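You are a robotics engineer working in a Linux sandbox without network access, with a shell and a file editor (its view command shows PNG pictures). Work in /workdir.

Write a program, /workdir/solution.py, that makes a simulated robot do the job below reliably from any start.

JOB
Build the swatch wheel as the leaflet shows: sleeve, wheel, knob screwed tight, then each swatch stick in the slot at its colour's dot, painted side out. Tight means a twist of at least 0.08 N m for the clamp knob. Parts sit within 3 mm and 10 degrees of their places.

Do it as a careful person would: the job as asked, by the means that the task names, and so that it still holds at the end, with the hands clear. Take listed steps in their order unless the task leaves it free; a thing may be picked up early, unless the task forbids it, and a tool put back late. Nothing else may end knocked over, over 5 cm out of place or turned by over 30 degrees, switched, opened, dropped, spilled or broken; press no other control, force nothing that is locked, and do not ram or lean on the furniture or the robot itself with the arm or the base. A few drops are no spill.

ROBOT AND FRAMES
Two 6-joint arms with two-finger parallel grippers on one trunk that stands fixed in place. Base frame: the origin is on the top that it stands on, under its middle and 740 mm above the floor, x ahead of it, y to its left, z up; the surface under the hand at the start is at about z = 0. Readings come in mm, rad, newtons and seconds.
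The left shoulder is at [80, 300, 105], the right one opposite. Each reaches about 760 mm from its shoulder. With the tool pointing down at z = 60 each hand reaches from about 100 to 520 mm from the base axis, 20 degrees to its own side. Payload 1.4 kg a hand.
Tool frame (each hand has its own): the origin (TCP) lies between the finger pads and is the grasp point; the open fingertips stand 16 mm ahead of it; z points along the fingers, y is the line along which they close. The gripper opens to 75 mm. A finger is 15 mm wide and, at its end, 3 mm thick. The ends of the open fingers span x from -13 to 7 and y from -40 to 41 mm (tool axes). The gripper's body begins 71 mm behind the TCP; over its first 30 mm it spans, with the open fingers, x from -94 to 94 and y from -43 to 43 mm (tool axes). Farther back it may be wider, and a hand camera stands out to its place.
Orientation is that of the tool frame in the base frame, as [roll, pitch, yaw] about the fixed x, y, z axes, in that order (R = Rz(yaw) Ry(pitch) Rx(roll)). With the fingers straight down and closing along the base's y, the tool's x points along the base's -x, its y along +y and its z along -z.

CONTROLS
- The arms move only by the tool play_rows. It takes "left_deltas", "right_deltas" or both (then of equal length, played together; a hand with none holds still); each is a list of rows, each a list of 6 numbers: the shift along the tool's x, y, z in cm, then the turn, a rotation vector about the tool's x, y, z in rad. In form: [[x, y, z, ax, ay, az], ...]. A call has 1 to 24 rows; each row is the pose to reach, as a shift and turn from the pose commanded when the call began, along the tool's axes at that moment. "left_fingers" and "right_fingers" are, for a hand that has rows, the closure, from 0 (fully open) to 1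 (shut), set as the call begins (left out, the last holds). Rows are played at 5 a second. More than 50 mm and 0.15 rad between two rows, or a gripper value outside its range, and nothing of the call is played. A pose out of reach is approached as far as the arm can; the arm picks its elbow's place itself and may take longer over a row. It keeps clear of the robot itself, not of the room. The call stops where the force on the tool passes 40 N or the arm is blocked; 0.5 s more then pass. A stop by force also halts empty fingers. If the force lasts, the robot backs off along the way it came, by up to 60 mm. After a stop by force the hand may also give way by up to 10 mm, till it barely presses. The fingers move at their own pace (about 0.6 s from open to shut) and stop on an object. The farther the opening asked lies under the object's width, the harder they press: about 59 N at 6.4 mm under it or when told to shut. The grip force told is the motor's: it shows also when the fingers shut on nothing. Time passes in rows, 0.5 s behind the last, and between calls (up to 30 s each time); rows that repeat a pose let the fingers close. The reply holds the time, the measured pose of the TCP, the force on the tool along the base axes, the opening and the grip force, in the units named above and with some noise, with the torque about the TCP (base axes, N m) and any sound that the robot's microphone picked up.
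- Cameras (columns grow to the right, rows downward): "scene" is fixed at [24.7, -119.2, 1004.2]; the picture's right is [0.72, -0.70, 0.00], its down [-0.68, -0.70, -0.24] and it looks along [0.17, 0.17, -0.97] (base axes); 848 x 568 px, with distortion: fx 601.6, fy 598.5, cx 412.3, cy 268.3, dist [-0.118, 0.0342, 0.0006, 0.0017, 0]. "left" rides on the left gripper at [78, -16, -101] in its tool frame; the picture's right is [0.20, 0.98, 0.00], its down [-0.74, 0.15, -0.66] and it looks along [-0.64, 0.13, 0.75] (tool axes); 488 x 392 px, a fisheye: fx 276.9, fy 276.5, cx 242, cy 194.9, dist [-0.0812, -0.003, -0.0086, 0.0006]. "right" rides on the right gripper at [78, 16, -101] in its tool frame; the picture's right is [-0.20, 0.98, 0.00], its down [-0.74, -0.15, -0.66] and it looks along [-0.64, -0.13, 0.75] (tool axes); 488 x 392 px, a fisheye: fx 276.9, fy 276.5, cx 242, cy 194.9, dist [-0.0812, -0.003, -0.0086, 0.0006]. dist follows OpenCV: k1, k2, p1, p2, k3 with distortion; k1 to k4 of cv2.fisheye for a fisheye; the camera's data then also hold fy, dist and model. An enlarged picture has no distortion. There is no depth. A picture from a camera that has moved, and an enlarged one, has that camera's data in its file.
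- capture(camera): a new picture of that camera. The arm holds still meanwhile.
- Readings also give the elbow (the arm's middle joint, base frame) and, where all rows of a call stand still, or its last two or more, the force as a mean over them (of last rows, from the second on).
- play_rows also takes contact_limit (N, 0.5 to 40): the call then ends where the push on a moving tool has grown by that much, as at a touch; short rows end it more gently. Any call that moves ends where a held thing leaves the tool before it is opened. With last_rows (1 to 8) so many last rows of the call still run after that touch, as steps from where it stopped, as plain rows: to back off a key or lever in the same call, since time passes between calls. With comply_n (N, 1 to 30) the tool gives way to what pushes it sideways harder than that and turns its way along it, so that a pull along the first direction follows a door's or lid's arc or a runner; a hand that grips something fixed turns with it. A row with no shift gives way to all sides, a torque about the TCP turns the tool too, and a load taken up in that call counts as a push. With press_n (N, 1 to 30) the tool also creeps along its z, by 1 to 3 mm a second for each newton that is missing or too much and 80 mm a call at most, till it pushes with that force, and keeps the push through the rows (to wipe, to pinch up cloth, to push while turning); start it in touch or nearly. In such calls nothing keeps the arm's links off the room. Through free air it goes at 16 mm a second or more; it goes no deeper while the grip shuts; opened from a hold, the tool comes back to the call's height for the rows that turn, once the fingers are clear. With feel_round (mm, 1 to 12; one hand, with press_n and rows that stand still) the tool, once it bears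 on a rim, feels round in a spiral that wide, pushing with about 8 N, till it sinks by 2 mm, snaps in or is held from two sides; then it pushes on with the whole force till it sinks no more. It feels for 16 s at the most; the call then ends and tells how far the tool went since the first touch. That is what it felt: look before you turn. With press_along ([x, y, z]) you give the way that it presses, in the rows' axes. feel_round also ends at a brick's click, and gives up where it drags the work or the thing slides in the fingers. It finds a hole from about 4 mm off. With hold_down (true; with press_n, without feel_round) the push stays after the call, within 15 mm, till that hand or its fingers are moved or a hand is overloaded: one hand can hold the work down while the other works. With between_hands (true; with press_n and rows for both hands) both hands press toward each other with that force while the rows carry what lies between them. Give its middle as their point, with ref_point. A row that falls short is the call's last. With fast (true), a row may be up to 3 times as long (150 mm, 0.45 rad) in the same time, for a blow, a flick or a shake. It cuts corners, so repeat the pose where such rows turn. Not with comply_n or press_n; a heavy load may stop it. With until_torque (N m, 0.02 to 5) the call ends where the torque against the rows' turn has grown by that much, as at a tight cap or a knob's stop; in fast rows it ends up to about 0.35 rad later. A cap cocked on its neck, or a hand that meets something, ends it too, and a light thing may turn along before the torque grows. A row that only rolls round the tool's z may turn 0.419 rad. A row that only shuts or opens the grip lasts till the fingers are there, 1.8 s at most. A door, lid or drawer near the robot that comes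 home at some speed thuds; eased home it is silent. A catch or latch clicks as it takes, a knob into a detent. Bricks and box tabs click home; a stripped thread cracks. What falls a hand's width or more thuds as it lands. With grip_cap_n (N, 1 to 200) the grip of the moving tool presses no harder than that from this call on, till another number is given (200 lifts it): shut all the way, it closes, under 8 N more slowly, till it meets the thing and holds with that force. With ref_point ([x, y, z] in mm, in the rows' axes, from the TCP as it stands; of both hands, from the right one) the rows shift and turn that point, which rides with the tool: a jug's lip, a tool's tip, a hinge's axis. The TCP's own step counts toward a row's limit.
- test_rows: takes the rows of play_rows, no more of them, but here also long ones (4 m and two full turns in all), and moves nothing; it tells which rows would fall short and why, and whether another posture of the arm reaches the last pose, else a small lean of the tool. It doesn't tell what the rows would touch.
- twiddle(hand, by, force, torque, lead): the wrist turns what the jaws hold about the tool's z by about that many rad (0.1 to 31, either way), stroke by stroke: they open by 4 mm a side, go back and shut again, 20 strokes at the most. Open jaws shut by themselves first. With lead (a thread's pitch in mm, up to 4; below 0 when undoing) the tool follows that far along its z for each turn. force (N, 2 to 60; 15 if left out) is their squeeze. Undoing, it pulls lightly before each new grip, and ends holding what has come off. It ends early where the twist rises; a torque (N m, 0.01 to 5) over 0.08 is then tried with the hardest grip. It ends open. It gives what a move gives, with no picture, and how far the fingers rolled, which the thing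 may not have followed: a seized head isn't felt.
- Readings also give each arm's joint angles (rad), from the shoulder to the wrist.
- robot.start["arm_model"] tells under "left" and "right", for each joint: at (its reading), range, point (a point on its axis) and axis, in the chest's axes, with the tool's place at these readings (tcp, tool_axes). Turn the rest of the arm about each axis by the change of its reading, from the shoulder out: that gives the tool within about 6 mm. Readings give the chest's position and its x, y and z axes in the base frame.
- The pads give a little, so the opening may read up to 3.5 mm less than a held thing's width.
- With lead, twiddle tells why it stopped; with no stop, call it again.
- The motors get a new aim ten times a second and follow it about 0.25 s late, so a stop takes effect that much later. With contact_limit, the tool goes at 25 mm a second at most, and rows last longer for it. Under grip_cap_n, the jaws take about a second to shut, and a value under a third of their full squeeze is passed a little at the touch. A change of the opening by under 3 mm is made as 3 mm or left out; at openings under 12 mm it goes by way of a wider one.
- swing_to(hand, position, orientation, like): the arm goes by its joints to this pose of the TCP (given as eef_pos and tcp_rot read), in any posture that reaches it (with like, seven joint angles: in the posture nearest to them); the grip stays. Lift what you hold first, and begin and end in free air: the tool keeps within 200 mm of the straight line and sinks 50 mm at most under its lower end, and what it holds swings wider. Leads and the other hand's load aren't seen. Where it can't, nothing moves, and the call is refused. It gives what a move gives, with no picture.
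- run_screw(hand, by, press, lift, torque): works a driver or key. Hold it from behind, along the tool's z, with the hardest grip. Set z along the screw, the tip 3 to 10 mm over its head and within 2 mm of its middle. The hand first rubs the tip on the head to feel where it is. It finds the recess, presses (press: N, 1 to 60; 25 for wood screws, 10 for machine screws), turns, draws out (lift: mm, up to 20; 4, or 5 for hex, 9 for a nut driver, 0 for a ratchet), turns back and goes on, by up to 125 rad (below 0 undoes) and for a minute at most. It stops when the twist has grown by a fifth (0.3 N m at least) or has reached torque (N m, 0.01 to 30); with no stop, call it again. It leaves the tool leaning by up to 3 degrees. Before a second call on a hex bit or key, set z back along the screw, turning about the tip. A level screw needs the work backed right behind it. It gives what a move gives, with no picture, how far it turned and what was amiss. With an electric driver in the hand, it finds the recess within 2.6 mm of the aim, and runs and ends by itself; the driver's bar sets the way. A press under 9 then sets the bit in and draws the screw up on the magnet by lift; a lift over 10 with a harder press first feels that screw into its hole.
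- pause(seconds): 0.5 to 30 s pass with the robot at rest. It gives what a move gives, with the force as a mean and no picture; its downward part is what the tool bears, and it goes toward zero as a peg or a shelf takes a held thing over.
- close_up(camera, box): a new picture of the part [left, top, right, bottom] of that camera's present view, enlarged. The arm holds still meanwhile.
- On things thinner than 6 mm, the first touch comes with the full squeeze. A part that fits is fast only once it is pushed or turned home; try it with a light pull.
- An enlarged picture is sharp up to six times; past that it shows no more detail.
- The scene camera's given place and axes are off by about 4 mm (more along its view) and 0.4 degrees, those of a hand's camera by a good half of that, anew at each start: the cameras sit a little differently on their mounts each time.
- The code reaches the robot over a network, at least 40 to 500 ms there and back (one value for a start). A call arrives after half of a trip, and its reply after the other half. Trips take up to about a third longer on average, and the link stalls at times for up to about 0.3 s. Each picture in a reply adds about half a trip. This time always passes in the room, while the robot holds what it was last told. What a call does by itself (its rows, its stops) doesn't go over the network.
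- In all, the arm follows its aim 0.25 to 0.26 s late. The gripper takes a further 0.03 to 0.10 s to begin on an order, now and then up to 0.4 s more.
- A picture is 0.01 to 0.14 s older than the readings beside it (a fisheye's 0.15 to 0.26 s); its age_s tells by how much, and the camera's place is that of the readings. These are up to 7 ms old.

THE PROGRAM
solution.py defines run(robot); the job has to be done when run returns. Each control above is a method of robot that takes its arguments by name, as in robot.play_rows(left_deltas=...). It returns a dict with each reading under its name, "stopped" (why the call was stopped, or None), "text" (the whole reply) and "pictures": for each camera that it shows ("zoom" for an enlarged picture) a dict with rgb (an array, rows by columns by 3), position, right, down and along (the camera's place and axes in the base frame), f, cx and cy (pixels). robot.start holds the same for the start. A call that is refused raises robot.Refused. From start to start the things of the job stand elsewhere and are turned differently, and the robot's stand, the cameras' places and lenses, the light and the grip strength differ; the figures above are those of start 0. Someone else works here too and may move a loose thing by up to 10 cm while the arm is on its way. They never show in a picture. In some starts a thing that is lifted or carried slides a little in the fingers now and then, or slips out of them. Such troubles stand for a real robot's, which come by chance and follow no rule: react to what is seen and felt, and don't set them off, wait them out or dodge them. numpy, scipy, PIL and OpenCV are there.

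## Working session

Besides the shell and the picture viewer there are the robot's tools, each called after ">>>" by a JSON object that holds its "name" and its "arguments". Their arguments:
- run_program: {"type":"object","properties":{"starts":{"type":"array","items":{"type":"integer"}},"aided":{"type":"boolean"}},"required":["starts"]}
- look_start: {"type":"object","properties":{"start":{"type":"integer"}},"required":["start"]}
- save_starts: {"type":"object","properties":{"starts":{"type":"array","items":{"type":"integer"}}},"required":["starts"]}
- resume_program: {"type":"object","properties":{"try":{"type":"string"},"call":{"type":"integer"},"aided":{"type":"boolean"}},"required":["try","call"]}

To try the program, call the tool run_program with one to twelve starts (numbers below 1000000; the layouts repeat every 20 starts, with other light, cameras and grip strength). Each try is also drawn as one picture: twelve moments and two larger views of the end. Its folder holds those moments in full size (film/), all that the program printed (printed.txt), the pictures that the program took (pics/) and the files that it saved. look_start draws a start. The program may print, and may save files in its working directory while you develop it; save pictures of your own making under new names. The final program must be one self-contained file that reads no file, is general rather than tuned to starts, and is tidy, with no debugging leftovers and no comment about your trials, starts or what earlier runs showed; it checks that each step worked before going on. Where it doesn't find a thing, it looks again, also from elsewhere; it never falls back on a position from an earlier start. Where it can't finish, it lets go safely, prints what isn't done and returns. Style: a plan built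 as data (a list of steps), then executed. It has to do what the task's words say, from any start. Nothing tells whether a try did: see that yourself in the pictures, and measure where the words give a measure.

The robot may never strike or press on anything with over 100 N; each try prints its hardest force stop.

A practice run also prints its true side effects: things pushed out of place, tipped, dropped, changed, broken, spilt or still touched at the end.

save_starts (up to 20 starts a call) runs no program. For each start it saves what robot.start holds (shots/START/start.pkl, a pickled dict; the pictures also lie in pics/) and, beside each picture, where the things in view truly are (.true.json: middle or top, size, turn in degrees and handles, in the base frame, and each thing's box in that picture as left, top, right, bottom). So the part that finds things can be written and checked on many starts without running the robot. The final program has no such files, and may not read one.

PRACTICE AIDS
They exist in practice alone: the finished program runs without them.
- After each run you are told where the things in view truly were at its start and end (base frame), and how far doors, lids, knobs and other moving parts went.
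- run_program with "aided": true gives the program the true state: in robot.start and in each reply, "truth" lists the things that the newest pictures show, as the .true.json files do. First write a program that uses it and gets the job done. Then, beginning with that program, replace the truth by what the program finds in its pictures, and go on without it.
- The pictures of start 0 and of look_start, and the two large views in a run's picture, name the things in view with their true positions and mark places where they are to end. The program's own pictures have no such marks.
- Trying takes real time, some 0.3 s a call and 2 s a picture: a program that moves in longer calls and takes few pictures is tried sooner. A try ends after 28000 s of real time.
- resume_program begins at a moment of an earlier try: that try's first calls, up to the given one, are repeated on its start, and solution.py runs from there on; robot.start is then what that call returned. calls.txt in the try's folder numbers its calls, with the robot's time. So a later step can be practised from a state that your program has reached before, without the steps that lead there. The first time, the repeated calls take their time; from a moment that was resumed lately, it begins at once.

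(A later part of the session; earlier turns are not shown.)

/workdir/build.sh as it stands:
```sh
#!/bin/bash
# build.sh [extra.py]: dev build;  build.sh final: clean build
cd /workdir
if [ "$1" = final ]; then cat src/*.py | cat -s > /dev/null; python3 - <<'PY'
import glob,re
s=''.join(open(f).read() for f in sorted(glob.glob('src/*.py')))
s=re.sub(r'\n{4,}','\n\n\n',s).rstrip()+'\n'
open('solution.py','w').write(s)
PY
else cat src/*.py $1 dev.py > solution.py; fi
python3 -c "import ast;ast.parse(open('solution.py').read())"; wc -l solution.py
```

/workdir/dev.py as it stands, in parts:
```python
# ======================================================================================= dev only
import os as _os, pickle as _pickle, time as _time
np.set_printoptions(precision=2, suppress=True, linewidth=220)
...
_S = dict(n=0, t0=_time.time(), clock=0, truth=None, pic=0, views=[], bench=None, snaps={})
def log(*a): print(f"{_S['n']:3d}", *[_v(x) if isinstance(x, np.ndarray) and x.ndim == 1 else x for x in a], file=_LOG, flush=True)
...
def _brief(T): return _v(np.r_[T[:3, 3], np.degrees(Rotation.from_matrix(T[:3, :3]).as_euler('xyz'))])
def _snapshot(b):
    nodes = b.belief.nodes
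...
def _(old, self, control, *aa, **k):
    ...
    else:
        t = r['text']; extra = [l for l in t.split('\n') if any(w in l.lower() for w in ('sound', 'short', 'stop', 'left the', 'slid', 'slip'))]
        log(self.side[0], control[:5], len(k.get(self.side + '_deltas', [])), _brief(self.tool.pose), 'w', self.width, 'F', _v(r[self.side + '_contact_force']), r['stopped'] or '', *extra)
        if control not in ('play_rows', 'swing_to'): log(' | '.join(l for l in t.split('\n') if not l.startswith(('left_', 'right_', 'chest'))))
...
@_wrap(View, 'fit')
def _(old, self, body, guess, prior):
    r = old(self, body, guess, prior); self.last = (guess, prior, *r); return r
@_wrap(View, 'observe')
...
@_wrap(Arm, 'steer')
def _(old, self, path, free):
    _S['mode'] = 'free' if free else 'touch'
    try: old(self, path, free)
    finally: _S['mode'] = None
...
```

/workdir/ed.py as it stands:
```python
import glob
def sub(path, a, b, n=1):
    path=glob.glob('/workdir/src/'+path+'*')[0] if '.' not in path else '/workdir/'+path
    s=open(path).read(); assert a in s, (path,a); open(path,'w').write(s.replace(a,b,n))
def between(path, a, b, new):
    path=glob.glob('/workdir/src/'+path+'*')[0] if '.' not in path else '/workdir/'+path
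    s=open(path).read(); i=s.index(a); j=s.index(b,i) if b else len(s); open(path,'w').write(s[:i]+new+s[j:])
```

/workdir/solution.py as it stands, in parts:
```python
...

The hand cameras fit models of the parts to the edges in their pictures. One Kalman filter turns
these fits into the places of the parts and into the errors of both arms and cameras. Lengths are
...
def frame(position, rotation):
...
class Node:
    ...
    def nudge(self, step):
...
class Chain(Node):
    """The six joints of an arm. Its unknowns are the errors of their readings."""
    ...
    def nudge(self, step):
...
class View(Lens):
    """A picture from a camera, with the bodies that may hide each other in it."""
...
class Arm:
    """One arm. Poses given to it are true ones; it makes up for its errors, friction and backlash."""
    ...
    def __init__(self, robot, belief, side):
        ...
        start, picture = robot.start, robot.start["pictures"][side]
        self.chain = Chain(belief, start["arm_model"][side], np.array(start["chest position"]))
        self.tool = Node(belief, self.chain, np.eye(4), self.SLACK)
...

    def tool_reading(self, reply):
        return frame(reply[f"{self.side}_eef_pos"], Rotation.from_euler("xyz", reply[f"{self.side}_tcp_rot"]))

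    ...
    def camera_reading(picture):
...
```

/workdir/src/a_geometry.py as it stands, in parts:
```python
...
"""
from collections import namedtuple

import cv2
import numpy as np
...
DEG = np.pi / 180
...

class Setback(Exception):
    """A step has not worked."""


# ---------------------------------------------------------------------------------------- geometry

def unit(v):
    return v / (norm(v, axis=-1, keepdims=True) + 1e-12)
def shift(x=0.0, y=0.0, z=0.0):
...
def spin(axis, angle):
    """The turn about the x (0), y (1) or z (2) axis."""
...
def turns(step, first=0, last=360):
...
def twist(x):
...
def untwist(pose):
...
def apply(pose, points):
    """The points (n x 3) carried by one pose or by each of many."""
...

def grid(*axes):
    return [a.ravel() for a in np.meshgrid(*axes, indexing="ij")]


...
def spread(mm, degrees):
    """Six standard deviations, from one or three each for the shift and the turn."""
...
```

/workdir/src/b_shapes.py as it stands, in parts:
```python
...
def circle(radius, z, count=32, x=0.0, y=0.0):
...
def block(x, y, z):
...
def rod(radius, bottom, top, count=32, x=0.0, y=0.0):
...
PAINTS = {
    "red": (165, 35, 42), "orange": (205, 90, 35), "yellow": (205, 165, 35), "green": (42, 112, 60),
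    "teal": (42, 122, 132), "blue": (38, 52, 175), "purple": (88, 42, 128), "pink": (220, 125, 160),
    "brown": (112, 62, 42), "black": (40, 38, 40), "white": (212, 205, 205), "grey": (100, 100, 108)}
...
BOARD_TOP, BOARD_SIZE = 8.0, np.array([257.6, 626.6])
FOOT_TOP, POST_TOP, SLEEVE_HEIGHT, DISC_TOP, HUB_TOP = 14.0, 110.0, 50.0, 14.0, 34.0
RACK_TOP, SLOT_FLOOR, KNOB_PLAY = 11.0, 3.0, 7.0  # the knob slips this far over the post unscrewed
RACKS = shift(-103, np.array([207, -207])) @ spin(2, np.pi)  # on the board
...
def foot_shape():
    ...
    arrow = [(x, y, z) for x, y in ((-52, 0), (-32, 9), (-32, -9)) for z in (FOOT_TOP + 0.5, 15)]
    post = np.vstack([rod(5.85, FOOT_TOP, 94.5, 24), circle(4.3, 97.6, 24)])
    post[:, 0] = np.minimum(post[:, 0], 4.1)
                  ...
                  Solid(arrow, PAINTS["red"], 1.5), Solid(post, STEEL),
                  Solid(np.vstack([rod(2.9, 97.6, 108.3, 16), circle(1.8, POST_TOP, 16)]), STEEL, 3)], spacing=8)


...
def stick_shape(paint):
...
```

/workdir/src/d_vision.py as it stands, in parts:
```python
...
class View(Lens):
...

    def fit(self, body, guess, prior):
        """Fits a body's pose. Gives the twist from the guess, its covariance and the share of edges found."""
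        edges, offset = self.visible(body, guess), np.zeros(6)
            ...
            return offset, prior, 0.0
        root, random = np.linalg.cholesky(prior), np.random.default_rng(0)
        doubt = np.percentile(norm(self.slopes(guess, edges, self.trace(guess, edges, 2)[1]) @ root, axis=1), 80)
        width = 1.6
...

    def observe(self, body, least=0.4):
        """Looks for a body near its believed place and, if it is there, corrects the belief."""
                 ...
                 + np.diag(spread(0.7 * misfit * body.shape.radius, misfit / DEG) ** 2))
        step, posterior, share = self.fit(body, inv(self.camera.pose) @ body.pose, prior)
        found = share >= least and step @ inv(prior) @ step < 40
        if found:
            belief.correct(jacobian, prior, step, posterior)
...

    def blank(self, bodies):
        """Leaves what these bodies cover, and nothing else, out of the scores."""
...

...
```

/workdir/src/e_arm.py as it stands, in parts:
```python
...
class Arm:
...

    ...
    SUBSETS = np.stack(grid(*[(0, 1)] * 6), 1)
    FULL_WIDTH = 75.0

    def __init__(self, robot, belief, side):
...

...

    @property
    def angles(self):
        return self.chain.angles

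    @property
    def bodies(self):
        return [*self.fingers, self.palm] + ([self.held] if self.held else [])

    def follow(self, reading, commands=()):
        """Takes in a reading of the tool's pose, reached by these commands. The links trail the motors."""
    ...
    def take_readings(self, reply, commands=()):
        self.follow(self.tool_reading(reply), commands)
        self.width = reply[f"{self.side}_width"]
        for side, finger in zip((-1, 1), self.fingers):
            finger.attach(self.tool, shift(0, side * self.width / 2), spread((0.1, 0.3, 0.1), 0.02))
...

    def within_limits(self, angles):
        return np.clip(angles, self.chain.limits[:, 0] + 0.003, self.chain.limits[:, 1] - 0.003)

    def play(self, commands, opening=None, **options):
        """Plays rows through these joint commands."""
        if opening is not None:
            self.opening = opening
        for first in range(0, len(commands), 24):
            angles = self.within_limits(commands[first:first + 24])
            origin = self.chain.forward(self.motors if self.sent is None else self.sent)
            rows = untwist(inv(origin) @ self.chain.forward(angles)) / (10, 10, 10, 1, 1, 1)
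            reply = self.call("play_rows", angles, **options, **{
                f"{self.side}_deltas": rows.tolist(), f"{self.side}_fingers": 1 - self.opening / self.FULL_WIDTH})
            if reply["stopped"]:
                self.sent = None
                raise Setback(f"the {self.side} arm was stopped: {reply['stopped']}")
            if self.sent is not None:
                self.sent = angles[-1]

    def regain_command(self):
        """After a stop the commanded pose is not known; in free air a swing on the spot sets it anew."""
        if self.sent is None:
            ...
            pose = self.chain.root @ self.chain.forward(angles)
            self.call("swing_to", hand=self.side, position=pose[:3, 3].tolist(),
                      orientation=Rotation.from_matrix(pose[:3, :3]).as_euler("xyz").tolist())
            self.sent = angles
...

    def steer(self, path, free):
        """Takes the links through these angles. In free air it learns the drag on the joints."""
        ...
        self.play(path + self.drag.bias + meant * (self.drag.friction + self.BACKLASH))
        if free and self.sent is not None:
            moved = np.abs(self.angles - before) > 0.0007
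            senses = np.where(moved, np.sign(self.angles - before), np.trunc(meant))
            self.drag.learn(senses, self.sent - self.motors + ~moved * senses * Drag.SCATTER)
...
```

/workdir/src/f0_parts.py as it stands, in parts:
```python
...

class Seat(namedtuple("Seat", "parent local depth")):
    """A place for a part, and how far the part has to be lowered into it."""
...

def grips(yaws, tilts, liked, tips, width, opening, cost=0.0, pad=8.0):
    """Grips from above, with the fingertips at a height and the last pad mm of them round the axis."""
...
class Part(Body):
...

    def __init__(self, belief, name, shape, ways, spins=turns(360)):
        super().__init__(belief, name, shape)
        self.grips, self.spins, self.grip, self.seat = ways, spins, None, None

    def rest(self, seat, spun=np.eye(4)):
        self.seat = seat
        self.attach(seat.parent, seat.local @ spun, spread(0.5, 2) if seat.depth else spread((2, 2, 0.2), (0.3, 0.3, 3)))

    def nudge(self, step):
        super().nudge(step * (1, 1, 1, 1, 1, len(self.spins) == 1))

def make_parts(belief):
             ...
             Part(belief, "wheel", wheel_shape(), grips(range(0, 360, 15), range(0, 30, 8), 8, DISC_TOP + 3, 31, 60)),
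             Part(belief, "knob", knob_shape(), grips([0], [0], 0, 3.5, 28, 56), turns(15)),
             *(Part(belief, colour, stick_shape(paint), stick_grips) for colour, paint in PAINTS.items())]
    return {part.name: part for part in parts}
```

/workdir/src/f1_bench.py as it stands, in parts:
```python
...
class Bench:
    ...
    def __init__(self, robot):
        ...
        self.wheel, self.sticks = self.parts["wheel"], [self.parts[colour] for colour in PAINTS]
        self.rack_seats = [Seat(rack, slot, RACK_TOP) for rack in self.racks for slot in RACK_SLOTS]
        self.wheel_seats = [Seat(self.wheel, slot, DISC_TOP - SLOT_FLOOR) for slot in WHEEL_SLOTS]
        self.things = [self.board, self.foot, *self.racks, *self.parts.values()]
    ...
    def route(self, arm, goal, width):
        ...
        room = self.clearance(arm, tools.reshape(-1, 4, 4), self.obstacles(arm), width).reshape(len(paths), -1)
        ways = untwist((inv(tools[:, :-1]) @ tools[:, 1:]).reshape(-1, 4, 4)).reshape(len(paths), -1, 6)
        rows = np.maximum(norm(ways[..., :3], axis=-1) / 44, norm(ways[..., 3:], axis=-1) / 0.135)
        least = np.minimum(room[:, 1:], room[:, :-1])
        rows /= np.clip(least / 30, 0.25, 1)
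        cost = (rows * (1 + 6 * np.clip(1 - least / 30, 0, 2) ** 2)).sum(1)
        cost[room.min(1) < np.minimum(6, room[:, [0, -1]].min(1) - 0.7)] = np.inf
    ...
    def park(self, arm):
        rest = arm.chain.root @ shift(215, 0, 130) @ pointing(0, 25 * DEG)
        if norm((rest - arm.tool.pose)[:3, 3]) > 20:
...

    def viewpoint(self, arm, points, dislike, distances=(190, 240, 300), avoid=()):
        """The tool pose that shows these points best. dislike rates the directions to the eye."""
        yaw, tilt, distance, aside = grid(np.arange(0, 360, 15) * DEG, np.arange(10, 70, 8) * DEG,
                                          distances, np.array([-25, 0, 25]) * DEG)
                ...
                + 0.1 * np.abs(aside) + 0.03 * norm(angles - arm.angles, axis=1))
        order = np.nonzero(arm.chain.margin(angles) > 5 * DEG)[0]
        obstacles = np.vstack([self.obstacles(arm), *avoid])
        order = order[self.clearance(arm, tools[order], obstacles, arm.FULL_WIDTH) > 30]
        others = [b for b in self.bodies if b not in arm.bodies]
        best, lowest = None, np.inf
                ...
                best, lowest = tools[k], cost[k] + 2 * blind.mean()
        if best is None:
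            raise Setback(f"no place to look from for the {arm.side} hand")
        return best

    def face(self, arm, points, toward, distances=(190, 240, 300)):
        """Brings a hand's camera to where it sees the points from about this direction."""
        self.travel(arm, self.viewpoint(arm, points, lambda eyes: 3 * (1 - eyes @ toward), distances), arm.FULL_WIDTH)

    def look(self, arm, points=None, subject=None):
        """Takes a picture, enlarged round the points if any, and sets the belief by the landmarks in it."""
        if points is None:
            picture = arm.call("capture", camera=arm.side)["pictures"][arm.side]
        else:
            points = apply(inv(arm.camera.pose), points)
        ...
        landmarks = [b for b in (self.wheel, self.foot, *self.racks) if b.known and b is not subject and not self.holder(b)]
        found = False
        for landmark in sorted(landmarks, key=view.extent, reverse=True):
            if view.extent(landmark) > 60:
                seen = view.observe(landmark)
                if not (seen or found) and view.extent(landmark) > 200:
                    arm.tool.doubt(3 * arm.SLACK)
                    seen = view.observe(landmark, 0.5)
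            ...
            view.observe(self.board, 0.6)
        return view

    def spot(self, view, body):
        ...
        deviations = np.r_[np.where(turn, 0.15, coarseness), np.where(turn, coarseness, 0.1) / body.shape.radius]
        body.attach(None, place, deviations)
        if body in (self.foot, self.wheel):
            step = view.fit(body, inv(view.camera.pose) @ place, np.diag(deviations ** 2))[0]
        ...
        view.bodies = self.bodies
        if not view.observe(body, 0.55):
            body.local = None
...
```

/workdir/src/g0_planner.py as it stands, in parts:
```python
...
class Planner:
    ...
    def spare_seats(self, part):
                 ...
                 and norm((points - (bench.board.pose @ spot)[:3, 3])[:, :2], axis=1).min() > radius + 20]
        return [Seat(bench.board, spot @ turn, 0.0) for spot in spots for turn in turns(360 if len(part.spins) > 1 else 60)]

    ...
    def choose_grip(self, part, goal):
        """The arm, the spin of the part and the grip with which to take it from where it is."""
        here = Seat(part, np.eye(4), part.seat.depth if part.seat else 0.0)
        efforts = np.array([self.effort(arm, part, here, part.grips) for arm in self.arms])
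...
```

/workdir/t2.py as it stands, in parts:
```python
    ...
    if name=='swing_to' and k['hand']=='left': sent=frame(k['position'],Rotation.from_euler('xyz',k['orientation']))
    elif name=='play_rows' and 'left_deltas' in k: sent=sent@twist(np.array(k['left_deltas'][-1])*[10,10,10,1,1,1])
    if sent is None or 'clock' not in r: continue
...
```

```bash
cd /workdir && cat > tmp/e1.py <<'E'
import sys; sys.path.insert(0,'/workdir')
from ed import *
sub('a_','''class Setback(Exception):
    """A step has not worked."""
''','''class Setback(Exception):
    """A step has not worked."""


class Stop(Setback):
    """The robot has ended a move early."""
''')
sub('a_','''def grid(*axes):''','''def row_lengths(poses):
    """How many rows of play_rows each step along some paths of the tool takes, with a little to spare."""
    steps = inv(poses[..., :-1, :, :]) @ poses[..., 1:, :, :]
    ways = untwist(steps.reshape(-1, 4, 4)).reshape(steps.shape[:-2] + (6,))
    return np.maximum(norm(ways[..., :3], axis=-1) / 44, norm(ways[..., 3:], axis=-1) / 0.135)


def grid(*axes):''')
sub('b_','''FOOT_TOP, POST_TOP, SLEEVE_HEIGHT, DISC_TOP, HUB_TOP = 14.0, 110.0, 50.0, 14.0, 34.0
RACK_TOP, SLOT_FLOOR, KNOB_PLAY = 11.0, 3.0, 7.0  # the knob slips this far over the post unscrewed''',
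'''FOOT_TOP, POST_SHOULDER, THREAD_START, POST_TOP = 14.0, 97.6, 103.0, 110.0
SLEEVE_HEIGHT, DISC_TOP, HUB_TOP, RACK_TOP, SLOT_FLOOR = 50.0, 14.0, 34.0, 11.0, 3.0''')
sub('b_','circle(4.3, 97.6, 24)','circle(4.3, POST_SHOULDER, 24)')
sub('b_','rod(2.9, 97.6, 108.3, 16)','rod(2.9, POST_SHOULDER, 108.3, 16)')
# vision
sub('d_','''    def fit(self, body, guess, prior):
        """Fits a body's pose. Gives the twist from the guess, its covariance and the share of edges found."""''',
'''    def fit(self, body, guess, prior, within=None):
        """Fits a body's pose. Gives the twist from the guess, its covariance and the share of edges found."""''')
sub('d_','''        root, random = np.linalg.cholesky(prior), np.random.default_rng(0)
''','''        root = np.linalg.cholesky(prior if within is None else inv(inv(prior) + np.diag(within ** -2.0)))
        random = np.random.default_rng(0)
''')
sub('d_','def observe(self, body, least=0.4):','def observe(self, body, least=0.45, within=None):')
sub('d_','''body.pose, prior)
        found = share >= least and step @ inv(prior) @ step < 40
''','''body.pose, prior, within)
        found = share >= least + step @ inv(prior) @ step / 100
''')
sub('d_','''    def blank(self, bodies):''','''    def observe_moved(self, body, node, deviations, about=np.eye(4)):
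        """Looks for a body once more, supposing that a node has moved by about so much."""
        before = body.belief.covariance.copy()
        node.doubt(deviations, about)
        found = self.observe(body, 0.6)
        if not found:
            body.belief.covariance = before
        return found

    def blank(self, bodies):''')
# arm
sub('e_','''        self.width = reply[f"{self.side}_width"]
''','''        self.width, self.joints = reply[f"{self.side}_width"], list(reply[f"{self.side}_joint angles"])
''')
between('e_','    def play(self, commands','    def regain_command','''    def play(self, commands, opening=None, **options):
        """Plays rows through these joint commands."""
        if opening is not None:
            self.opening = opening
        commands = np.vstack([self.origin, self.within_limits(commands)])
        counts = 1 + (row_lengths(self.chain.forward(commands)) / 1.08).astype(int)
        commands = np.vstack([np.linspace(a, b, n + 1)[1:] for a, b, n in zip(commands, commands[1:], counts)])
        for angles in np.array_split(commands, 1 + (len(commands) - 1) // 24):
            rows = untwist(inv(self.chain.forward(self.origin)) @ self.chain.forward(angles)) / (10, 10, 10, 1, 1, 1)
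            reply = self.call("play_rows", angles, **options, **{
                f"{self.side}_deltas": rows.tolist(), f"{self.side}_fingers": 1 - self.opening / self.FULL_WIDTH})
            if reply["stopped"] or "out of reach" in reply["text"]:
                self.sent = None
                raise Stop(f"the {self.side} arm: {reply['stopped'] or 'a row fell short'}")
            if self.sent is not None:
                self.sent = angles[-1]

''')
sub('e_','''    def follow(self, reading''','''    @property
    def origin(self):
        """The joint command that rows start from, as far as it is known."""
        return self.motors if self.sent is None else self.sent

    def follow(self, reading''')
sub('e_','''hand=self.side, position=pose[:3, 3].tolist(),
''','''hand=self.side, like=self.joints, position=pose[:3, 3].tolist(),
''')
between('e_','    def steer(self','        if free and','''    def steer(self, path, free, **options):
        """Takes the links through these angles. In free air it learns the drag on the joints."""
        path, before = self.within_limits(path), self.angles
        ahead = path[np.minimum(np.arange(len(path)) + 2, len(path) - 1)]
        meant = np.array(list(accumulate(np.diff(ahead, axis=0, prepend=[before]) / 0.001,
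                                         lambda sense, step: np.clip(sense + step, -1, 1), initial=0))[1:])
        self.play(path + self.drag.bias + meant * (self.drag.friction + self.BACKLASH), **options)
''')
sub('e_','np.trunc(meant))','np.trunc(meant[-1]))')
sub('a_','from collections import namedtuple\n','from collections import namedtuple\nfrom itertools import accumulate\n')
sub('e_','''    def within_limits(self''','''    def spheres(self, angles):
        """The middles of the spheres round wrist and hand that the robot keeps from its other arm's."""
        links = self.chain.links(angles)
        hand = apply(links[-1] @ self.chain.flange, np.array([(-44, 0, -80), (0, 0, 0), self.mount[:3, 3]]))
        points = np.concatenate([np.stack([links[3], links[4]], -3)[..., :3, 3], hand], -2)
        return apply(self.chain.root, points)

    def within_limits(self''')
sub('e_','''    FULL_WIDTH = 75.0
''','''    RADII = np.array([135, 125, 125, 50, 60])
    FULL_WIDTH = 75.0
''')
# parts
between('f0','class Seat(','def grips','''class Seat(namedtuple("Seat", "parent local depth mouth")):
    """A place for a part. The part is free from depth above it, and fits closely from mouth down."""

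    def pose(self, height=0.0):
        return self.parent.pose @ self.local @ shift(0, 0, height)


''')
between('f0','    def rest(self','    def nudge','''    def rest(self, seat, spun=np.eye(4)):
        self.seat = seat
        deviations = self.play if seat.depth else spread((2, 2, 0.2), (0.3, 0.3, 3))
        self.attach(seat.parent, seat.local @ spun, deviations, shift(0, 0, 5))

''')
sub('f0','''ways, spins=turns(360)):
        super().__init__(belief, name, shape)
        self.grips, self.spins, self.grip, self.seat = ways, spins, None, None''','''ways, spins=turns(360), play=spread((0.5, 0.5, 1), 2)):
        super().__init__(belief, name, shape)
        self.grips, self.spins, self.play = ways, spins, play
        self.grip = self.seat = None''')
sub('f0','grips([0], [0], 0, 3.5, 28, 56)','grips([0], range(8, 33, 8), 12, 3.5, 28, 56)')
sub('f0','*(Part(belief, colour, stick_shape(paint), stick_grips) for colour, paint in PAINTS.items())]',
 '''*(Part(belief, colour, stick_shape(paint), stick_grips, play=spread(0.5, (2.5, 4, 3)))
               for colour, paint in PAINTS.items())]''')
# bench
sub('f1','Seat(rack, slot, RACK_TOP)','Seat(rack, slot, RACK_TOP, RACK_TOP)')
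sub('f1','''        self.wheel_seats = [Seat(self.wheel, slot, DISC_TOP - SLOT_FLOOR) for slot in WHEEL_SLOTS]''',
'''        self.wheel_seats = [Seat(self.wheel, slot, *[DISC_TOP - SLOT_FLOOR] * 2) for slot in WHEEL_SLOTS]''')
sub('f1','''        ways = untwist((inv(tools[:, :-1]) @ tools[:, 1:]).reshape(-1, 4, 4)).reshape(len(paths), -1, 6)
        rows = np.maximum(norm(ways[..., :3], axis=-1) / 44, norm(ways[..., 3:], axis=-1) / 0.135)
        least = np.minimum(room[:, 1:], room[:, :-1])
        rows /= np.clip(least / 30, 0.25, 1)
''','''        least = np.minimum(room[:, 1:], room[:, :-1])
        rows = row_lengths(tools) / np.clip(least / 30, 0.25, 1)
''')
sub('f1','rest = arm.chain.root @ shift(215, 0, 130)','rest = arm.chain.root @ spin(2, np.sign(arm.chain.root[1, 3]) * 15 * DEG) @ shift(215, 0, 130)')
between('f1','    def viewpoint','        yaw, tilt, distance','''    def viewpoint(self, arm, points, dislike, distances, other_angles):
        """The tool pose that shows these points best, or None. dislike rates the directions to the eye.

        It keeps well away from the other arm, at each of the joint angles given for that.
        """
''')
between('f1','        order = np.nonzero(arm.chain.margin','        others = [b','''        apart = norm(arm.spheres(angles)[:, None, :, None] - self.other(arm).spheres(other_angles)[:, None], axis=-1)
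        order = np.nonzero((arm.chain.margin(angles) > 5 * DEG)
                           & (apart > arm.RADII[:, None] + arm.RADII).all((1, 2, 3)))[0]
        order = order[self.clearance(arm, tools[order], self.obstacles(arm), arm.FULL_WIDTH) > 30]
''')
between('f1','        if best is None:\n            raise Setback(f"no place to look','    def look(','''        return best

    def face(self, arm, points, toward, distances=(190, 240, 300)):
        """Brings a hand's camera to where it sees the points from about this direction."""
        self.park(self.other(arm))
        tool = self.viewpoint(arm, points, lambda eyes: 3 * (1 - eyes @ toward), distances, self.other(arm).angles[None])
        if tool is None:
            raise Setback(f"no place to look from for the {arm.side} hand")
        self.travel(arm, tool, None if arm.held else arm.FULL_WIDTH)

''')
between('f1','        found = False\n','        return view','''        found = False
        for landmark in sorted(landmarks, key=view.extent, reverse=True):
            if view.extent(landmark) > 60:
                found |= view.observe(landmark, 0.55) or (
                    not found and view.extent(landmark) > 200 and view.observe_moved(landmark, arm.tool, 3 * arm.SLACK))
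''')
sub('f1','''        body.attach(None, place, deviations)
''','''        body.attach(None, place, deviations * np.r_[np.where(turn, 1, 8), np.where(turn, 4, 1)])
''')
sub('f1','''        if not view.observe(body, 0.55):''','''        if not view.observe(body, 0.8 if body is self.board else 0.6, np.maximum(deviations, spread(4, 3))):''')
# planner
sub('g0','Seat(bench.board, spot @ turn, 0.0)','Seat(bench.board, spot @ turn, 0.0, 0.0)')
sub('g0','part.seat.depth if part.seat else 0.0)','part.seat.depth if part.seat else 0.0, 0.0)')
open('/workdir/src/g0_planner.py','a').write('''
    def choose_stroke(self, knob, seat):
        """The arm and grip that turn a knob farthest at one go, and the knob's spins along that stroke."""
        strokes = []
        for arm in self.arms:
            for grip in knob.grips:
                angles = arm.aim(seat.pose() @ turns(7.5) @ grip.pose)
                order = np.argsort(angles[:, 5])
                for run in np.split(order, np.nonzero(arm.chain.margin(angles[order]) < 4 * DEG)[0]):
                    strokes.append((len(run) - 20 * grip.cost, arm, grip, turns(7.5)[run[1:]]))
        return max(strokes, key=lambda stroke: stroke[0])[1:]
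''')
E
python3 tmp/e1.py && cat > src/h_job.py <<'E'

# --------------------------------------------------------------------------------------------- job

LOOKOUTS = [  # hand, middle of the view, azimuth and elevation of the eye, what is looked for
    ("left", (340, 210), 170, 62, ("wheel", "foot", "board")),
    ("left", (290, 110), 110, 62, ("wheel", "foot", "board")),
    ("right", (320, 130), 250, 55, ("wheel", "foot")),
    ("right", (350, -170), 180, 62, ("sleeve", "knob")),
]
AIMS = shift(*np.transpose([(0, 0), (0, 0), (0.9, 0), (-0.9, 0), (0, 1), (0, -1)]))  # tried in turn at a mouth
PITCH, TWIST, KNOB_SQUEEZE = 1.0, 0.15, 20.0


class Job:
    def __init__(self, robot):
        self.bench = bench = Bench(robot)
        self.planner = Planner(bench)
        stack = {"sleeve": (FOOT_TOP, POST_SHOULDER), "wheel": (FOOT_TOP + SLEEVE_HEIGHT, POST_SHOULDER),
                 "knob": (THREAD_START, POST_TOP)}
        self.goals = {name: Seat(bench.foot, shift(0, 0, z), POST_TOP - z, mouth - z)
                      for name, (z, mouth) in stack.items()}
        self.goals.update(zip(PAINTS, bench.wheel_seats))
        self.last_seen = {}

    # ------------------------------------------------------------------------------------ finding

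    def balance(self, arm, view):
        """Learns a camera's colour cast from the bare plastic of the wheel."""
        wheel = self.bench.wheel
        points = apply(wheel.pose, circle(31, DISC_TOP, 48))
        pixels = view.pixels(apply(inv(arm.camera.pose), points))
        clear = view.inside(pixels) & ~hidden(arm.camera.pose[:3, 3], points, view.bodies)
        if clear.sum() > 15:
            arm.cast = arm.cast * np.median(view.colours(pixels[clear]), axis=0) / PLASTIC

    def sweep(self, side, middle, azimuth, elevation, names):
        bench = self.bench
        arm = bench.arms[side]
        bench.face(arm, patch(*middle, 70), direction(azimuth, elevation), (260, 320, 380))
        view = bench.look(arm)
        for finger in arm.fingers:
            view.observe(finger, 0.7)
        for name in names:
            body = next(thing for thing in bench.things if thing.name == name)
            if not body.known:
                bench.spot(view, body)
        if bench.wheel.known and "wheel" in names:
            self.balance(arm, view)

    def survey(self):
        bench = self.bench
        for stick, seat in zip(bench.sticks, bench.rack_seats):
            stick.rest(seat)
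        for lookout in LOOKOUTS:
            self.sweep(*lookout)
        tones = []
        for rack, arm in zip(bench.racks, bench.arms.values()):
            seats = [seat for seat in bench.rack_seats if seat.parent is rack]
            heads = [apply(seat.pose(), block([1.4], (-3, 0, 3), (50, 54, 58, 62, 66))) for seat in seats]
            bench.face(arm, np.vstack([*heads, rack.points]), unit(rack.pose[:3, 0] + 0.8 * Z))
            view = bench.look(arm)
            tones += [np.median(tone(view.colours(view.pixels(apply(inv(arm.camera.pose), head)))), 0) for head in heads]
        misfits = norm((tone(list(PAINTS.values()))[:, None] - tones) / (0.5, 0.25, 0.25), axis=-1)
        for stick, slot in zip(*linear_sum_assignment(misfits ** 2)):
            bench.sticks[stick].rest(bench.rack_seats[slot])
        log('MISFIT', misfits[linear_sum_assignment(misfits ** 2)], linear_sum_assignment(misfits ** 2)[1])

    def find(self, part):
        """Looks for a part that is not where it was, first round where it was last seen."""
        x, y = np.clip(self.last_seen.get(part.name, (330, 0))[:2], (200, -300), (430, 330))
        near, far = ("left", "right") if y > 0 else ("right", "left")
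        aside = np.sign(y) * 70
        views = [(near, (x, y), 180, 65), (near, (x, y), 180 - aside, 55), (far, (x, y), 180 + aside, 55),
                 *((side, (330, s * y), 180, 65) for y in (60, 230) for side, s in (("left", 1), ("right", -1)))]
        for view in views:
            try:
                self.sweep(*view, [part.name])
            except Setback as e:
                log('SETBACK in find', e)
                continue
            if part.known:
                return
        raise Setback(f"the {part.name} is not to be seen")

    def lose(self, part, reason):
        self.last_seen[part.name] = part.points.mean(0)
        part.local = part.seat = None
        raise Setback(f"the {part.name} {reason}")

    # ----------------------------------------------------------------------------------- handling

    def see(self, arm, part, seat=None):
        """Takes an enlarged picture of a part and of what it is seated in. Tells whether it is there."""
        bodies = [part, seat.parent] if seat and seat.depth else [part]
        view = self.bench.look(arm, np.vstack([body.points for body in bodies]), part)
        return view.observe(part) or (bool(self.bench.holder(part)) and view.observe_moved(
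            part, part, spread((5, 0.5, 5), (1, 10, 3)), inv(part.local)))

    def holds(self, arm):
        return arm.held and max(1, arm.held.grip.width - 5) < arm.width < arm.held.grip.width + 5

    def pick(self, part, goal):
        bench, seat = self.bench, part.seat
        arm, spun, grip = self.planner.choose_grip(part, goal)
        depth = seat.depth if seat else 0.0
        bench.park(bench.other(arm))
        bench.travel(arm, shift(0, 0, HOVER) @ part.pose @ spun @ grip.pose, grip.opening)
        for _ in range(2):
            if not depth:
                part.doubt(spread((2, 2, 0), (0, 0, 3)))
            if not self.see(arm, part, seat) and not depth:
                self.lose(part, "is not where it was")
            arm.settle(part.pose @ spun @ grip.pose, np.zeros(3), 1.0, 2)
        offset = untwist(inv(arm.tool.pose) @ part.pose @ spun @ grip.pose) * (1, 0, 1, 0, 1, 1)
        arm.set_fingers(0, grip_cap_n=200)
        arm.held, part.grip, part.seat = part, grip, None
        part.attach(arm.tool, twist(offset) @ inv(spun @ grip.pose), spread((1, 0.4, 1), (1.5, 2, 2)), spun @ grip.pose)
        if not self.holds(arm):
            raise Setback(f"the fingers missed the {part.name}")
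        arm.drag.fade(0)
        arm.glide(shift(0, 0, depth + HOVER - 10) @ arm.tool.pose, 7, free=not depth)

    def watch(self, arm, seat, tool):
        """Brings the other hand's camera to see a seat from another side. Gives the hands that see it."""
        bench = self.bench
        watcher, mouth = bench.other(arm), seat.pose(seat.depth)
        sight = unit(arm.camera.pose[:3, 3] - mouth[:3, 3])
        viewpoint = bench.viewpoint(
            watcher, apply(mouth, rod(7, 2, 14, 4)), lambda eyes: 2 * (eyes @ sight) ** 2 + 2 * (eyes[:, 2] - 0.5) ** 2,
            (240, 290, 340, 390), arm.aim(shift(0, 0, np.linspace(0, seat.depth + 30, 3)) @ tool))
        if viewpoint is None:
            log('NOWATCHER')
            return [arm]
        bench.travel(watcher, viewpoint, watcher.FULL_WIDTH)
        return [arm, watcher]

    def put(self, arm, goal):
        bench, part = self.bench, arm.held
        seat, spun = self.planner.choose_seat(arm, part, goal)

        def tool(height, aside=np.eye(4)):
            return seat.pose(height) @ aside @ spun @ inv(part.local)

        def offset():
            return untwist(inv(seat.pose() @ spun) @ part.pose)

        def measure():
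            if not any([self.see(hand, part, seat) for hand in eyes]):
                raise Setback(f"the {part.name} does not show in the hand")

        def approach(aside):
            return arm.tools(arm.nodded(arm.aim(tool(seat.mouth, aside)), seat.mouth - seat.depth - 4))

        bench.park(bench.other(arm))
        bench.travel(arm, tool(seat.depth + 15))
        part.doubt(spread((1.5, 0.1, 1.5), (0.2, 3, 0.5)), inv(part.local))
        eyes = self.watch(arm, seat, tool(0)) if seat.depth else [arm]
        measure()
        log('hover', offset() / spread(1, 1))
        for aside in AIMS:
            if seat.depth:
                arm.settle(approach(aside), part.local[:3, 3], 1.2, 2)
                measure()
                arm.settle(approach(aside), part.local[:3, 3], 0.3)
                log('aimed', offset() / spread(1, 1))
                drop = offset()[2] - seat.mouth + 11
                arm.steer(np.linspace(arm.angles, arm.nodded(arm.angles, drop), int(drop / 3) + 1)[1:], False)
                log('nodded', offset() / spread(1, 1))
            for height in np.linspace(seat.mouth - 11, -2, max(2, int(np.ceil(seat.mouth / 25)) + 1))[1:]:
                if seat.mouth > 20 and offset()[2] > height + 35:
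                    break
                arm.glide(tool(height), 4, free=False)
                log('down', round(height), offset() / spread(1, 1))
            bench.foot.doubt(spread((0.3, 0.3, 0), (0, 0, 0.3)))
            if offset()[2] < max(seat.mouth - 7, 3):
                break
            log('BLOCKED')
            arm.glide(shift(0, 0, seat.depth + 6 - offset()[2]) @ arm.tool.pose, free=False)
            arm.tool.doubt(2 * arm.SLACK)
            part.doubt(spread((0.7, 0.1, 0.7), (0.2, 1.5, 0.5)), inv(part.local))
        else:
            raise Setback(f"the {part.name} does not go in")
        arm.set_fingers(part.grip.opening)
        arm.held = None
        part.rest(seat, spun)
        arm.drag.fade(0)
        arm.glide(shift(0, 0, HOVER + 5) @ arm.tool.pose, 7)
        if not any(self.see(hand, part, seat) for hand in eyes):
            log('UNSEEN')
        log('released', offset() / spread(1, 1))

    def tighten(self, name):
        bench, knob = self.bench, self.bench.parts[name]
        home = knob.seat._replace(local=shift(0, 0, FOOT_TOP + SLEEVE_HEIGHT + HUB_TOP))
        arm, grip, stroke = self.planner.choose_stroke(knob, home)
        log('STROKE', arm.side, len(stroke), np.degrees(arm.aim(home.pose() @ stroke[[0, len(stroke) // 2, -1]] @ grip.pose)).round().tolist())
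        axis = home.pose()[:3, :3].copy()
        def tools():
            pose = home.pose(); pose[:3, :3] = axis
            return pose @ stroke @ grip.pose
        bench.park(bench.other(arm))
        bench.travel(arm, shift(0, 0, HOVER) @ tools()[0], grip.opening)
        self.see(arm, knob, home)
        stops = 0
        for n in range(16):
            arm.settle(tools()[0], np.zeros(3), 0.7, 3)
            log('gripat', untwist(inv(tools()[0]) @ arm.tool.pose) / spread(1, 1))
            arm.set_fingers(0, grip_cap_n=KNOB_SQUEEZE)
            arm.set_fingers(0)
            try:
                arm.steer(arm.aim(shift(0, 0, -2.5) @ tools()[1:]), False, until_torque=TWIST)
            except Stop as e:
                log('TORQUESTOP', e, np.degrees(arm.angles)); stops += 1
            arm.set_fingers(grip.opening)
            arm.regain_command()
            back = arm.aim(tools())
            arm.steer(back[np.abs(back[:, 5] - arm.angles[5]).argmin()::-1], True)
            knob.doubt(spread((0.3, 0.3, 1), (1, 1, 0)))
            bench.foot.doubt(spread((0.7, 0.7, 0), (0, 0, 4)))
            bench.wheel.doubt(spread(0.2, (0.3, 0.3, 1)))
            self.see(arm, knob, home)
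            log('STROKED', n, untwist(inv(home.pose()) @ knob.pose) / spread(1, 1), _brief(bench.foot.pose), _brief(bench.wheel.pose), _truth('clamp knob', 'slotted wheel', 'swatch wheel foot'))
            if stops >= 2 and n > 6: break
        arm.glide(shift(0, 0, HOVER + 5) @ arm.tool.pose, 7)

    def recover(self):
        """After a setback: notes what has left the fingers, and lifts the hands out of the work."""
        for arm in self.bench.arms.values():
            arm.sent = None
            part, dropped = arm.held, arm.held and not self.holds(arm)
            if dropped:
                self.last_seen[part.name] = part.points.mean(0)
                arm.held = part.local = None
                arm.set_fingers(part.grip.opening)
            if arm.tool.pose[2, 3] < 200:
                arm.glide(shift(0, 0, 40) @ arm.tool.pose, 7, free=False)
            arm.regain_command()

    def fit(self, name):
        """Brings a part to its place, from wherever it is."""
        bench, part = self.bench, self.bench.parts[name]
        setbacks = 0
        for _ in range(12):
            goal = self.goals[name]
            try:
                if bench.holder(part):
                    self.put(bench.holder(part), goal)
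                elif not part.known:
                    self.find(part)
                elif part.seat is goal:
                    return
                else:
                    self.pick(part, goal)
            except Setback as e:
                log('SETBACK', e); setbacks += 1
                if 'to be seen' in str(e) or 'no grip' in str(e) or setbacks > 2: break
                try: self.recover()
                except Setback as e: log('SETBACK in recover', e)
        raise Setback(f"the {name} could not be fitted")


STICK_ORDER = ("pink", "purple", "blue", "teal", "grey", "white", "black", "brown", "green", "yellow", "orange", "red")


def run(robot):
    job = Job(robot); job.survey()
    for n in ('sleeve', 'wheel', 'knob'):
        log('=====', n)
        job.fit(n)
    log('===== tighten'); job.tighten('knob')
E
python3 - <<'E'
import sys; sys.path.insert(0,'/workdir')
from ed import *
sub('dev.py','''def _(old, self, body, guess, prior):
    r = old(self, body, guess, prior);''','''def _(old, self, body, guess, prior, *a):
    r = old(self, body, guess, prior, *a);''')
sub('dev.py','''def _(old, self, path, free):
    _S['mode'] = 'free' if free else 'touch'
    try: old(self, path, free)''','''def _(old, self, path, free, **k):
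    _S['mode'] = 'free' if free else 'touch'
    try: old(self, path, free, **k)''')
sub('dev.py','''def _snapshot(b):''','''def _truth(*names): return [(t['centre'], t['yaw'], t.get('tilt')) for n in names for t in _S['truth'] or [] if t['name'] == n]
def _snapshot(b):''')
sub('dev.py',"""r['stopped'] or '', *extra)""","""*(['T', r[self.side + '_torque'], 'G', r[self.side + '_grasp_force']] if 'until_torque' in k or 'grip_cap_n' in k else []), r['stopped'] or '', *extra)""")
sub('dev.py',"""for w in ('sound', 'short', 'stop', 'left the', 'slid', 'slip'))]""","""for w in ('sound', 'short', 'left the', 'slid', 'slip', 'heard', 'micro'))]""")
sub('dev.py',"import os as _os,","import warnings as _w; _w.simplefilter('ignore', UserWarning)\nimport os as _os,")
E
./build.sh; cat pl1.py | head -50
```

```text
1574 solution.py
exec(open('/workdir/off.py').read())
import sys
d=W+'runs/009_start5'
job=Job(Rob(d)); b=job.bench; P=job.planner
b.board.attach(None,shift(330,30,8),spread(1,1)); b.foot.attach(None,shift(295,30,8),spread(1,1))
b.wheel.attach(None,shift(357,208,8)@spin(2,70*DEG),spread(1,1)); b.parts['sleeve'].attach(None,shift(387,-165,8),spread(1,1)); b.parts['knob'].attach(None,shift(322,-215,8),spread(1,1))
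YS=dict(purple=-262,green=-228,brown=-194,orange=-160,white=-126,blue=-92,red=152,grey=186,teal=220,black=254,yellow=288,pink=322)
for k,y in YS.items(): b.parts[k].rest(min(b.rack_seats,key=lambda s:abs(s.pose()[1,3]-y)))
for name in 'sleeve wheel knob pink purple blue teal grey white black brown green yellow orange red'.split():
    part,goal=b.parts[name],job.goals[name]
    for leg in range(4):
        arm,spun,grip=P.choose_grip(part,goal)
        e0=P.effort(arm,part,Seat(part,np.eye(4),part.seat.depth if part.seat else 0),[grip]).min()
        arm.held,part.grip,part.seat=part,grip,None; part.attach(arm.tool,inv(spun@grip.pose),spread(1,1))
        seat,sp=P.choose_seat(arm,part,goal); e1=P.effort(arm,part,seat,[grip._replace(pose=inv(part.local))]).min(); log(f'   effort {e0:.2f} {e1:.2f}'); arm.held=None; part.rest(seat,sp)
        if seat is goal: break
    if name=='knob': part.local=shift(0,0,95)
```

```bash
cd /workdir && cat > mock.py <<'E'
# kinematic mock: checks logic, row limits and counts calls; no vision, no contact
import sys,json
src=open('/workdir/solution.py').read()
import os,pickle,time
os.makedirs('/workdir/tmp/m',exist_ok=True); os.chdir('/workdir/tmp/m')
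exec(src)
N=int(sys.argv[1]); ERR=np.radians([float(v) for v in sys.argv[2].split(',')]) if len(sys.argv)>2 else np.zeros(6)
class Mock:
    class Refused(Exception): pass
    def __init__(s):
        s.start=pickle.load(open(f'/workdir/shots/{N}/start.pkl','rb')); s.r={k:v for k,v in s.start.items() if k not in('pictures','arm_model')}
        s.cmd={k:frame(s.r[k+'_eef_pos'],Rotation.from_euler('xyz',s.r[k+'_tcp_rot'])) for k in('left','right')}
        s.mount={k:inv(s.cmd[k])@Arm.camera_reading(s.start['pictures'][k]) for k in s.cmd}; s.t=0; s.turned=0
    def reply(s,stop=None):
        for k,T in s.cmd.items(): s.r[k+'_eef_pos']=T[:3,3]; s.r[k+'_tcp_rot']=Rotation.from_matrix(T[:3,:3]).as_euler('xyz')
        return dict(s.r,clock=s.t,stopped=stop,text='')
    def swing_to(s,hand,position,orientation,like=None):
        s.cmd[hand]=frame(position,Rotation.from_euler('xyz',orientation)); s.t+=1.2; return s.reply()
    def play_rows(s,**k):
        side='left' if 'left_deltas' in k else 'right'; rows=np.array(k[side+'_deltas'])*(10,10,10,1,1,1); assert 1<=len(rows)<=24
        P=np.concatenate([np.eye(4)[None],twist(rows)]); w=untwist(inv(P[:-1])@P[1:])
        assert norm(w[:,:3],axis=1).max()<50 and norm(w[:,3:],axis=1).max()<.15
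        s.cmd[side]=s.cmd[side]@P[-1]; s.t+=.2*len(rows)+.9
        width=75*(1-k[side+'_fingers'])
        if width<1: width=_S['width']
        s.r[side+'_width']=width
        if 'until_torque' in k:
            s.turned+=1
            if s.turned>8: return s.reply('the torque has grown')
        return s.reply()
    def pic(s,camera,name):
        T=s.cmd[camera]@s.mount[camera]; s.t+=.4
        return dict(pictures={name:dict(s.start['pictures'][camera],position=T[:3,3],right=T[:3,0],down=T[:3,1],along=T[:3,2])},stopped=None,text='')
    def capture(s,camera): return s.pic(camera,camera)
    def close_up(s,camera,box): return s.pic(camera,'zoom')
T={t['name']:t for t in json.load(open(f'/workdir/shots/{N}/pics/000_scene.true.json'))} if 1 else 0
def _spot(self,view,body):
    if body.name in('board','foot'): p=shift(330 if body.name=='board' else 295,30,8)
    else:
        t=T[dict(wheel='slotted wheel',sleeve='spacer sleeve',knob='clamp knob')[body.name]]; p=shift(*t['centre'][:2],8)@spin(2,(t['yaw']+90)*DEG*(body.name=='wheel'))
    body.attach(None,p,spread(1,1)); return True
Bench.spot=_spot; View.observe=lambda *a,**k:True; Job.balance=lambda *a:None
_cg=Planner.choose_grip
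def cg(self,part,goal):
    r=_cg(self,part,goal); _S['width']=r[2].width-.5; return r
Planner.choose_grip=cg
_lsa=linear_sum_assignment
def linear_sum_assignment(m):
    b=_S['bench']; YS=dict(purple=-262,green=-228,brown=-194,orange=-160,white=-126,blue=-92,red=152,grey=186,teal=220,black=254,yellow=288,pink=322)
    return np.arange(12),np.array([np.argmin([abs(s.pose()[1,3]-YS[c]) for s in b.rack_seats]) for c in PAINTS])
_ci=Chain.__init__
def ci(self,*a): _ci(self,*a); self.nudge(ERR)
Chain.__init__=ci
_vp=Bench.viewpoint
def vp(self,arm,points,dislike,dist,other):
    t=time.time(); r=_vp(self,arm,points,dislike,dist,other)
    if r is not None:
        c=points.mean(0); e=(r@arm.mount)[:3,3]-c; s=self.other(arm).camera.pose[:3,3]-c
        log('VIEW',arm.side,'dist',round(norm(e)),'elev',round(np.degrees(np.arcsin(unit(e)[2]))),'angle',round(np.degrees(np.arccos(unit(e)@unit(s)))),f'{time.time()-t:.1f}s')
    return r
Bench.viewpoint=vp
if os.environ.get('HOOK'): exec(open(os.environ['HOOK']).read())
run(Mock())
E
python3 - <<'E'
import json
d=json.load(open('/workdir/shots/0/pics/000_scene.true.json')); print(type(d), list(d)[:5] if isinstance(d,dict) else len(d))
E
python3 - <<'E'
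import sys; sys.path.insert(0,'/workdir')
from ed import *
sub('h_',"""    log('===== tighten'); job.tighten('knob')
""","""    log('===== tighten'); job.tighten('knob')
    for n in STICK_ORDER[:NSTICKS]:
        log('=====', n)
        job.fit(n)
NSTICKS = 12
""")
E
./build.sh; time python3 mock.py 0; grep -E 'VIEW|PLAN|STROKE |=====|SETB|NOW|clock|Error|File' tmp/m/log.txt | cut -c1-130 | head -90
```

```text
<class 'dict'> ['time_s', 'things']
1578 solution.pyTraceback (most recent call last):
  File "/workdir/mock.py", line 36, in <module>
    T={t['name']:t for t in json.load(open(f'/workdir/shots/{N}/pics/000_scene.true.json'))} if 1 else 0
       ~^^^^^^^^
TypeError: string indices must be integers, not 'str'

real	0m1.070s
user	0m0.753s
sys	0m0.153s
```

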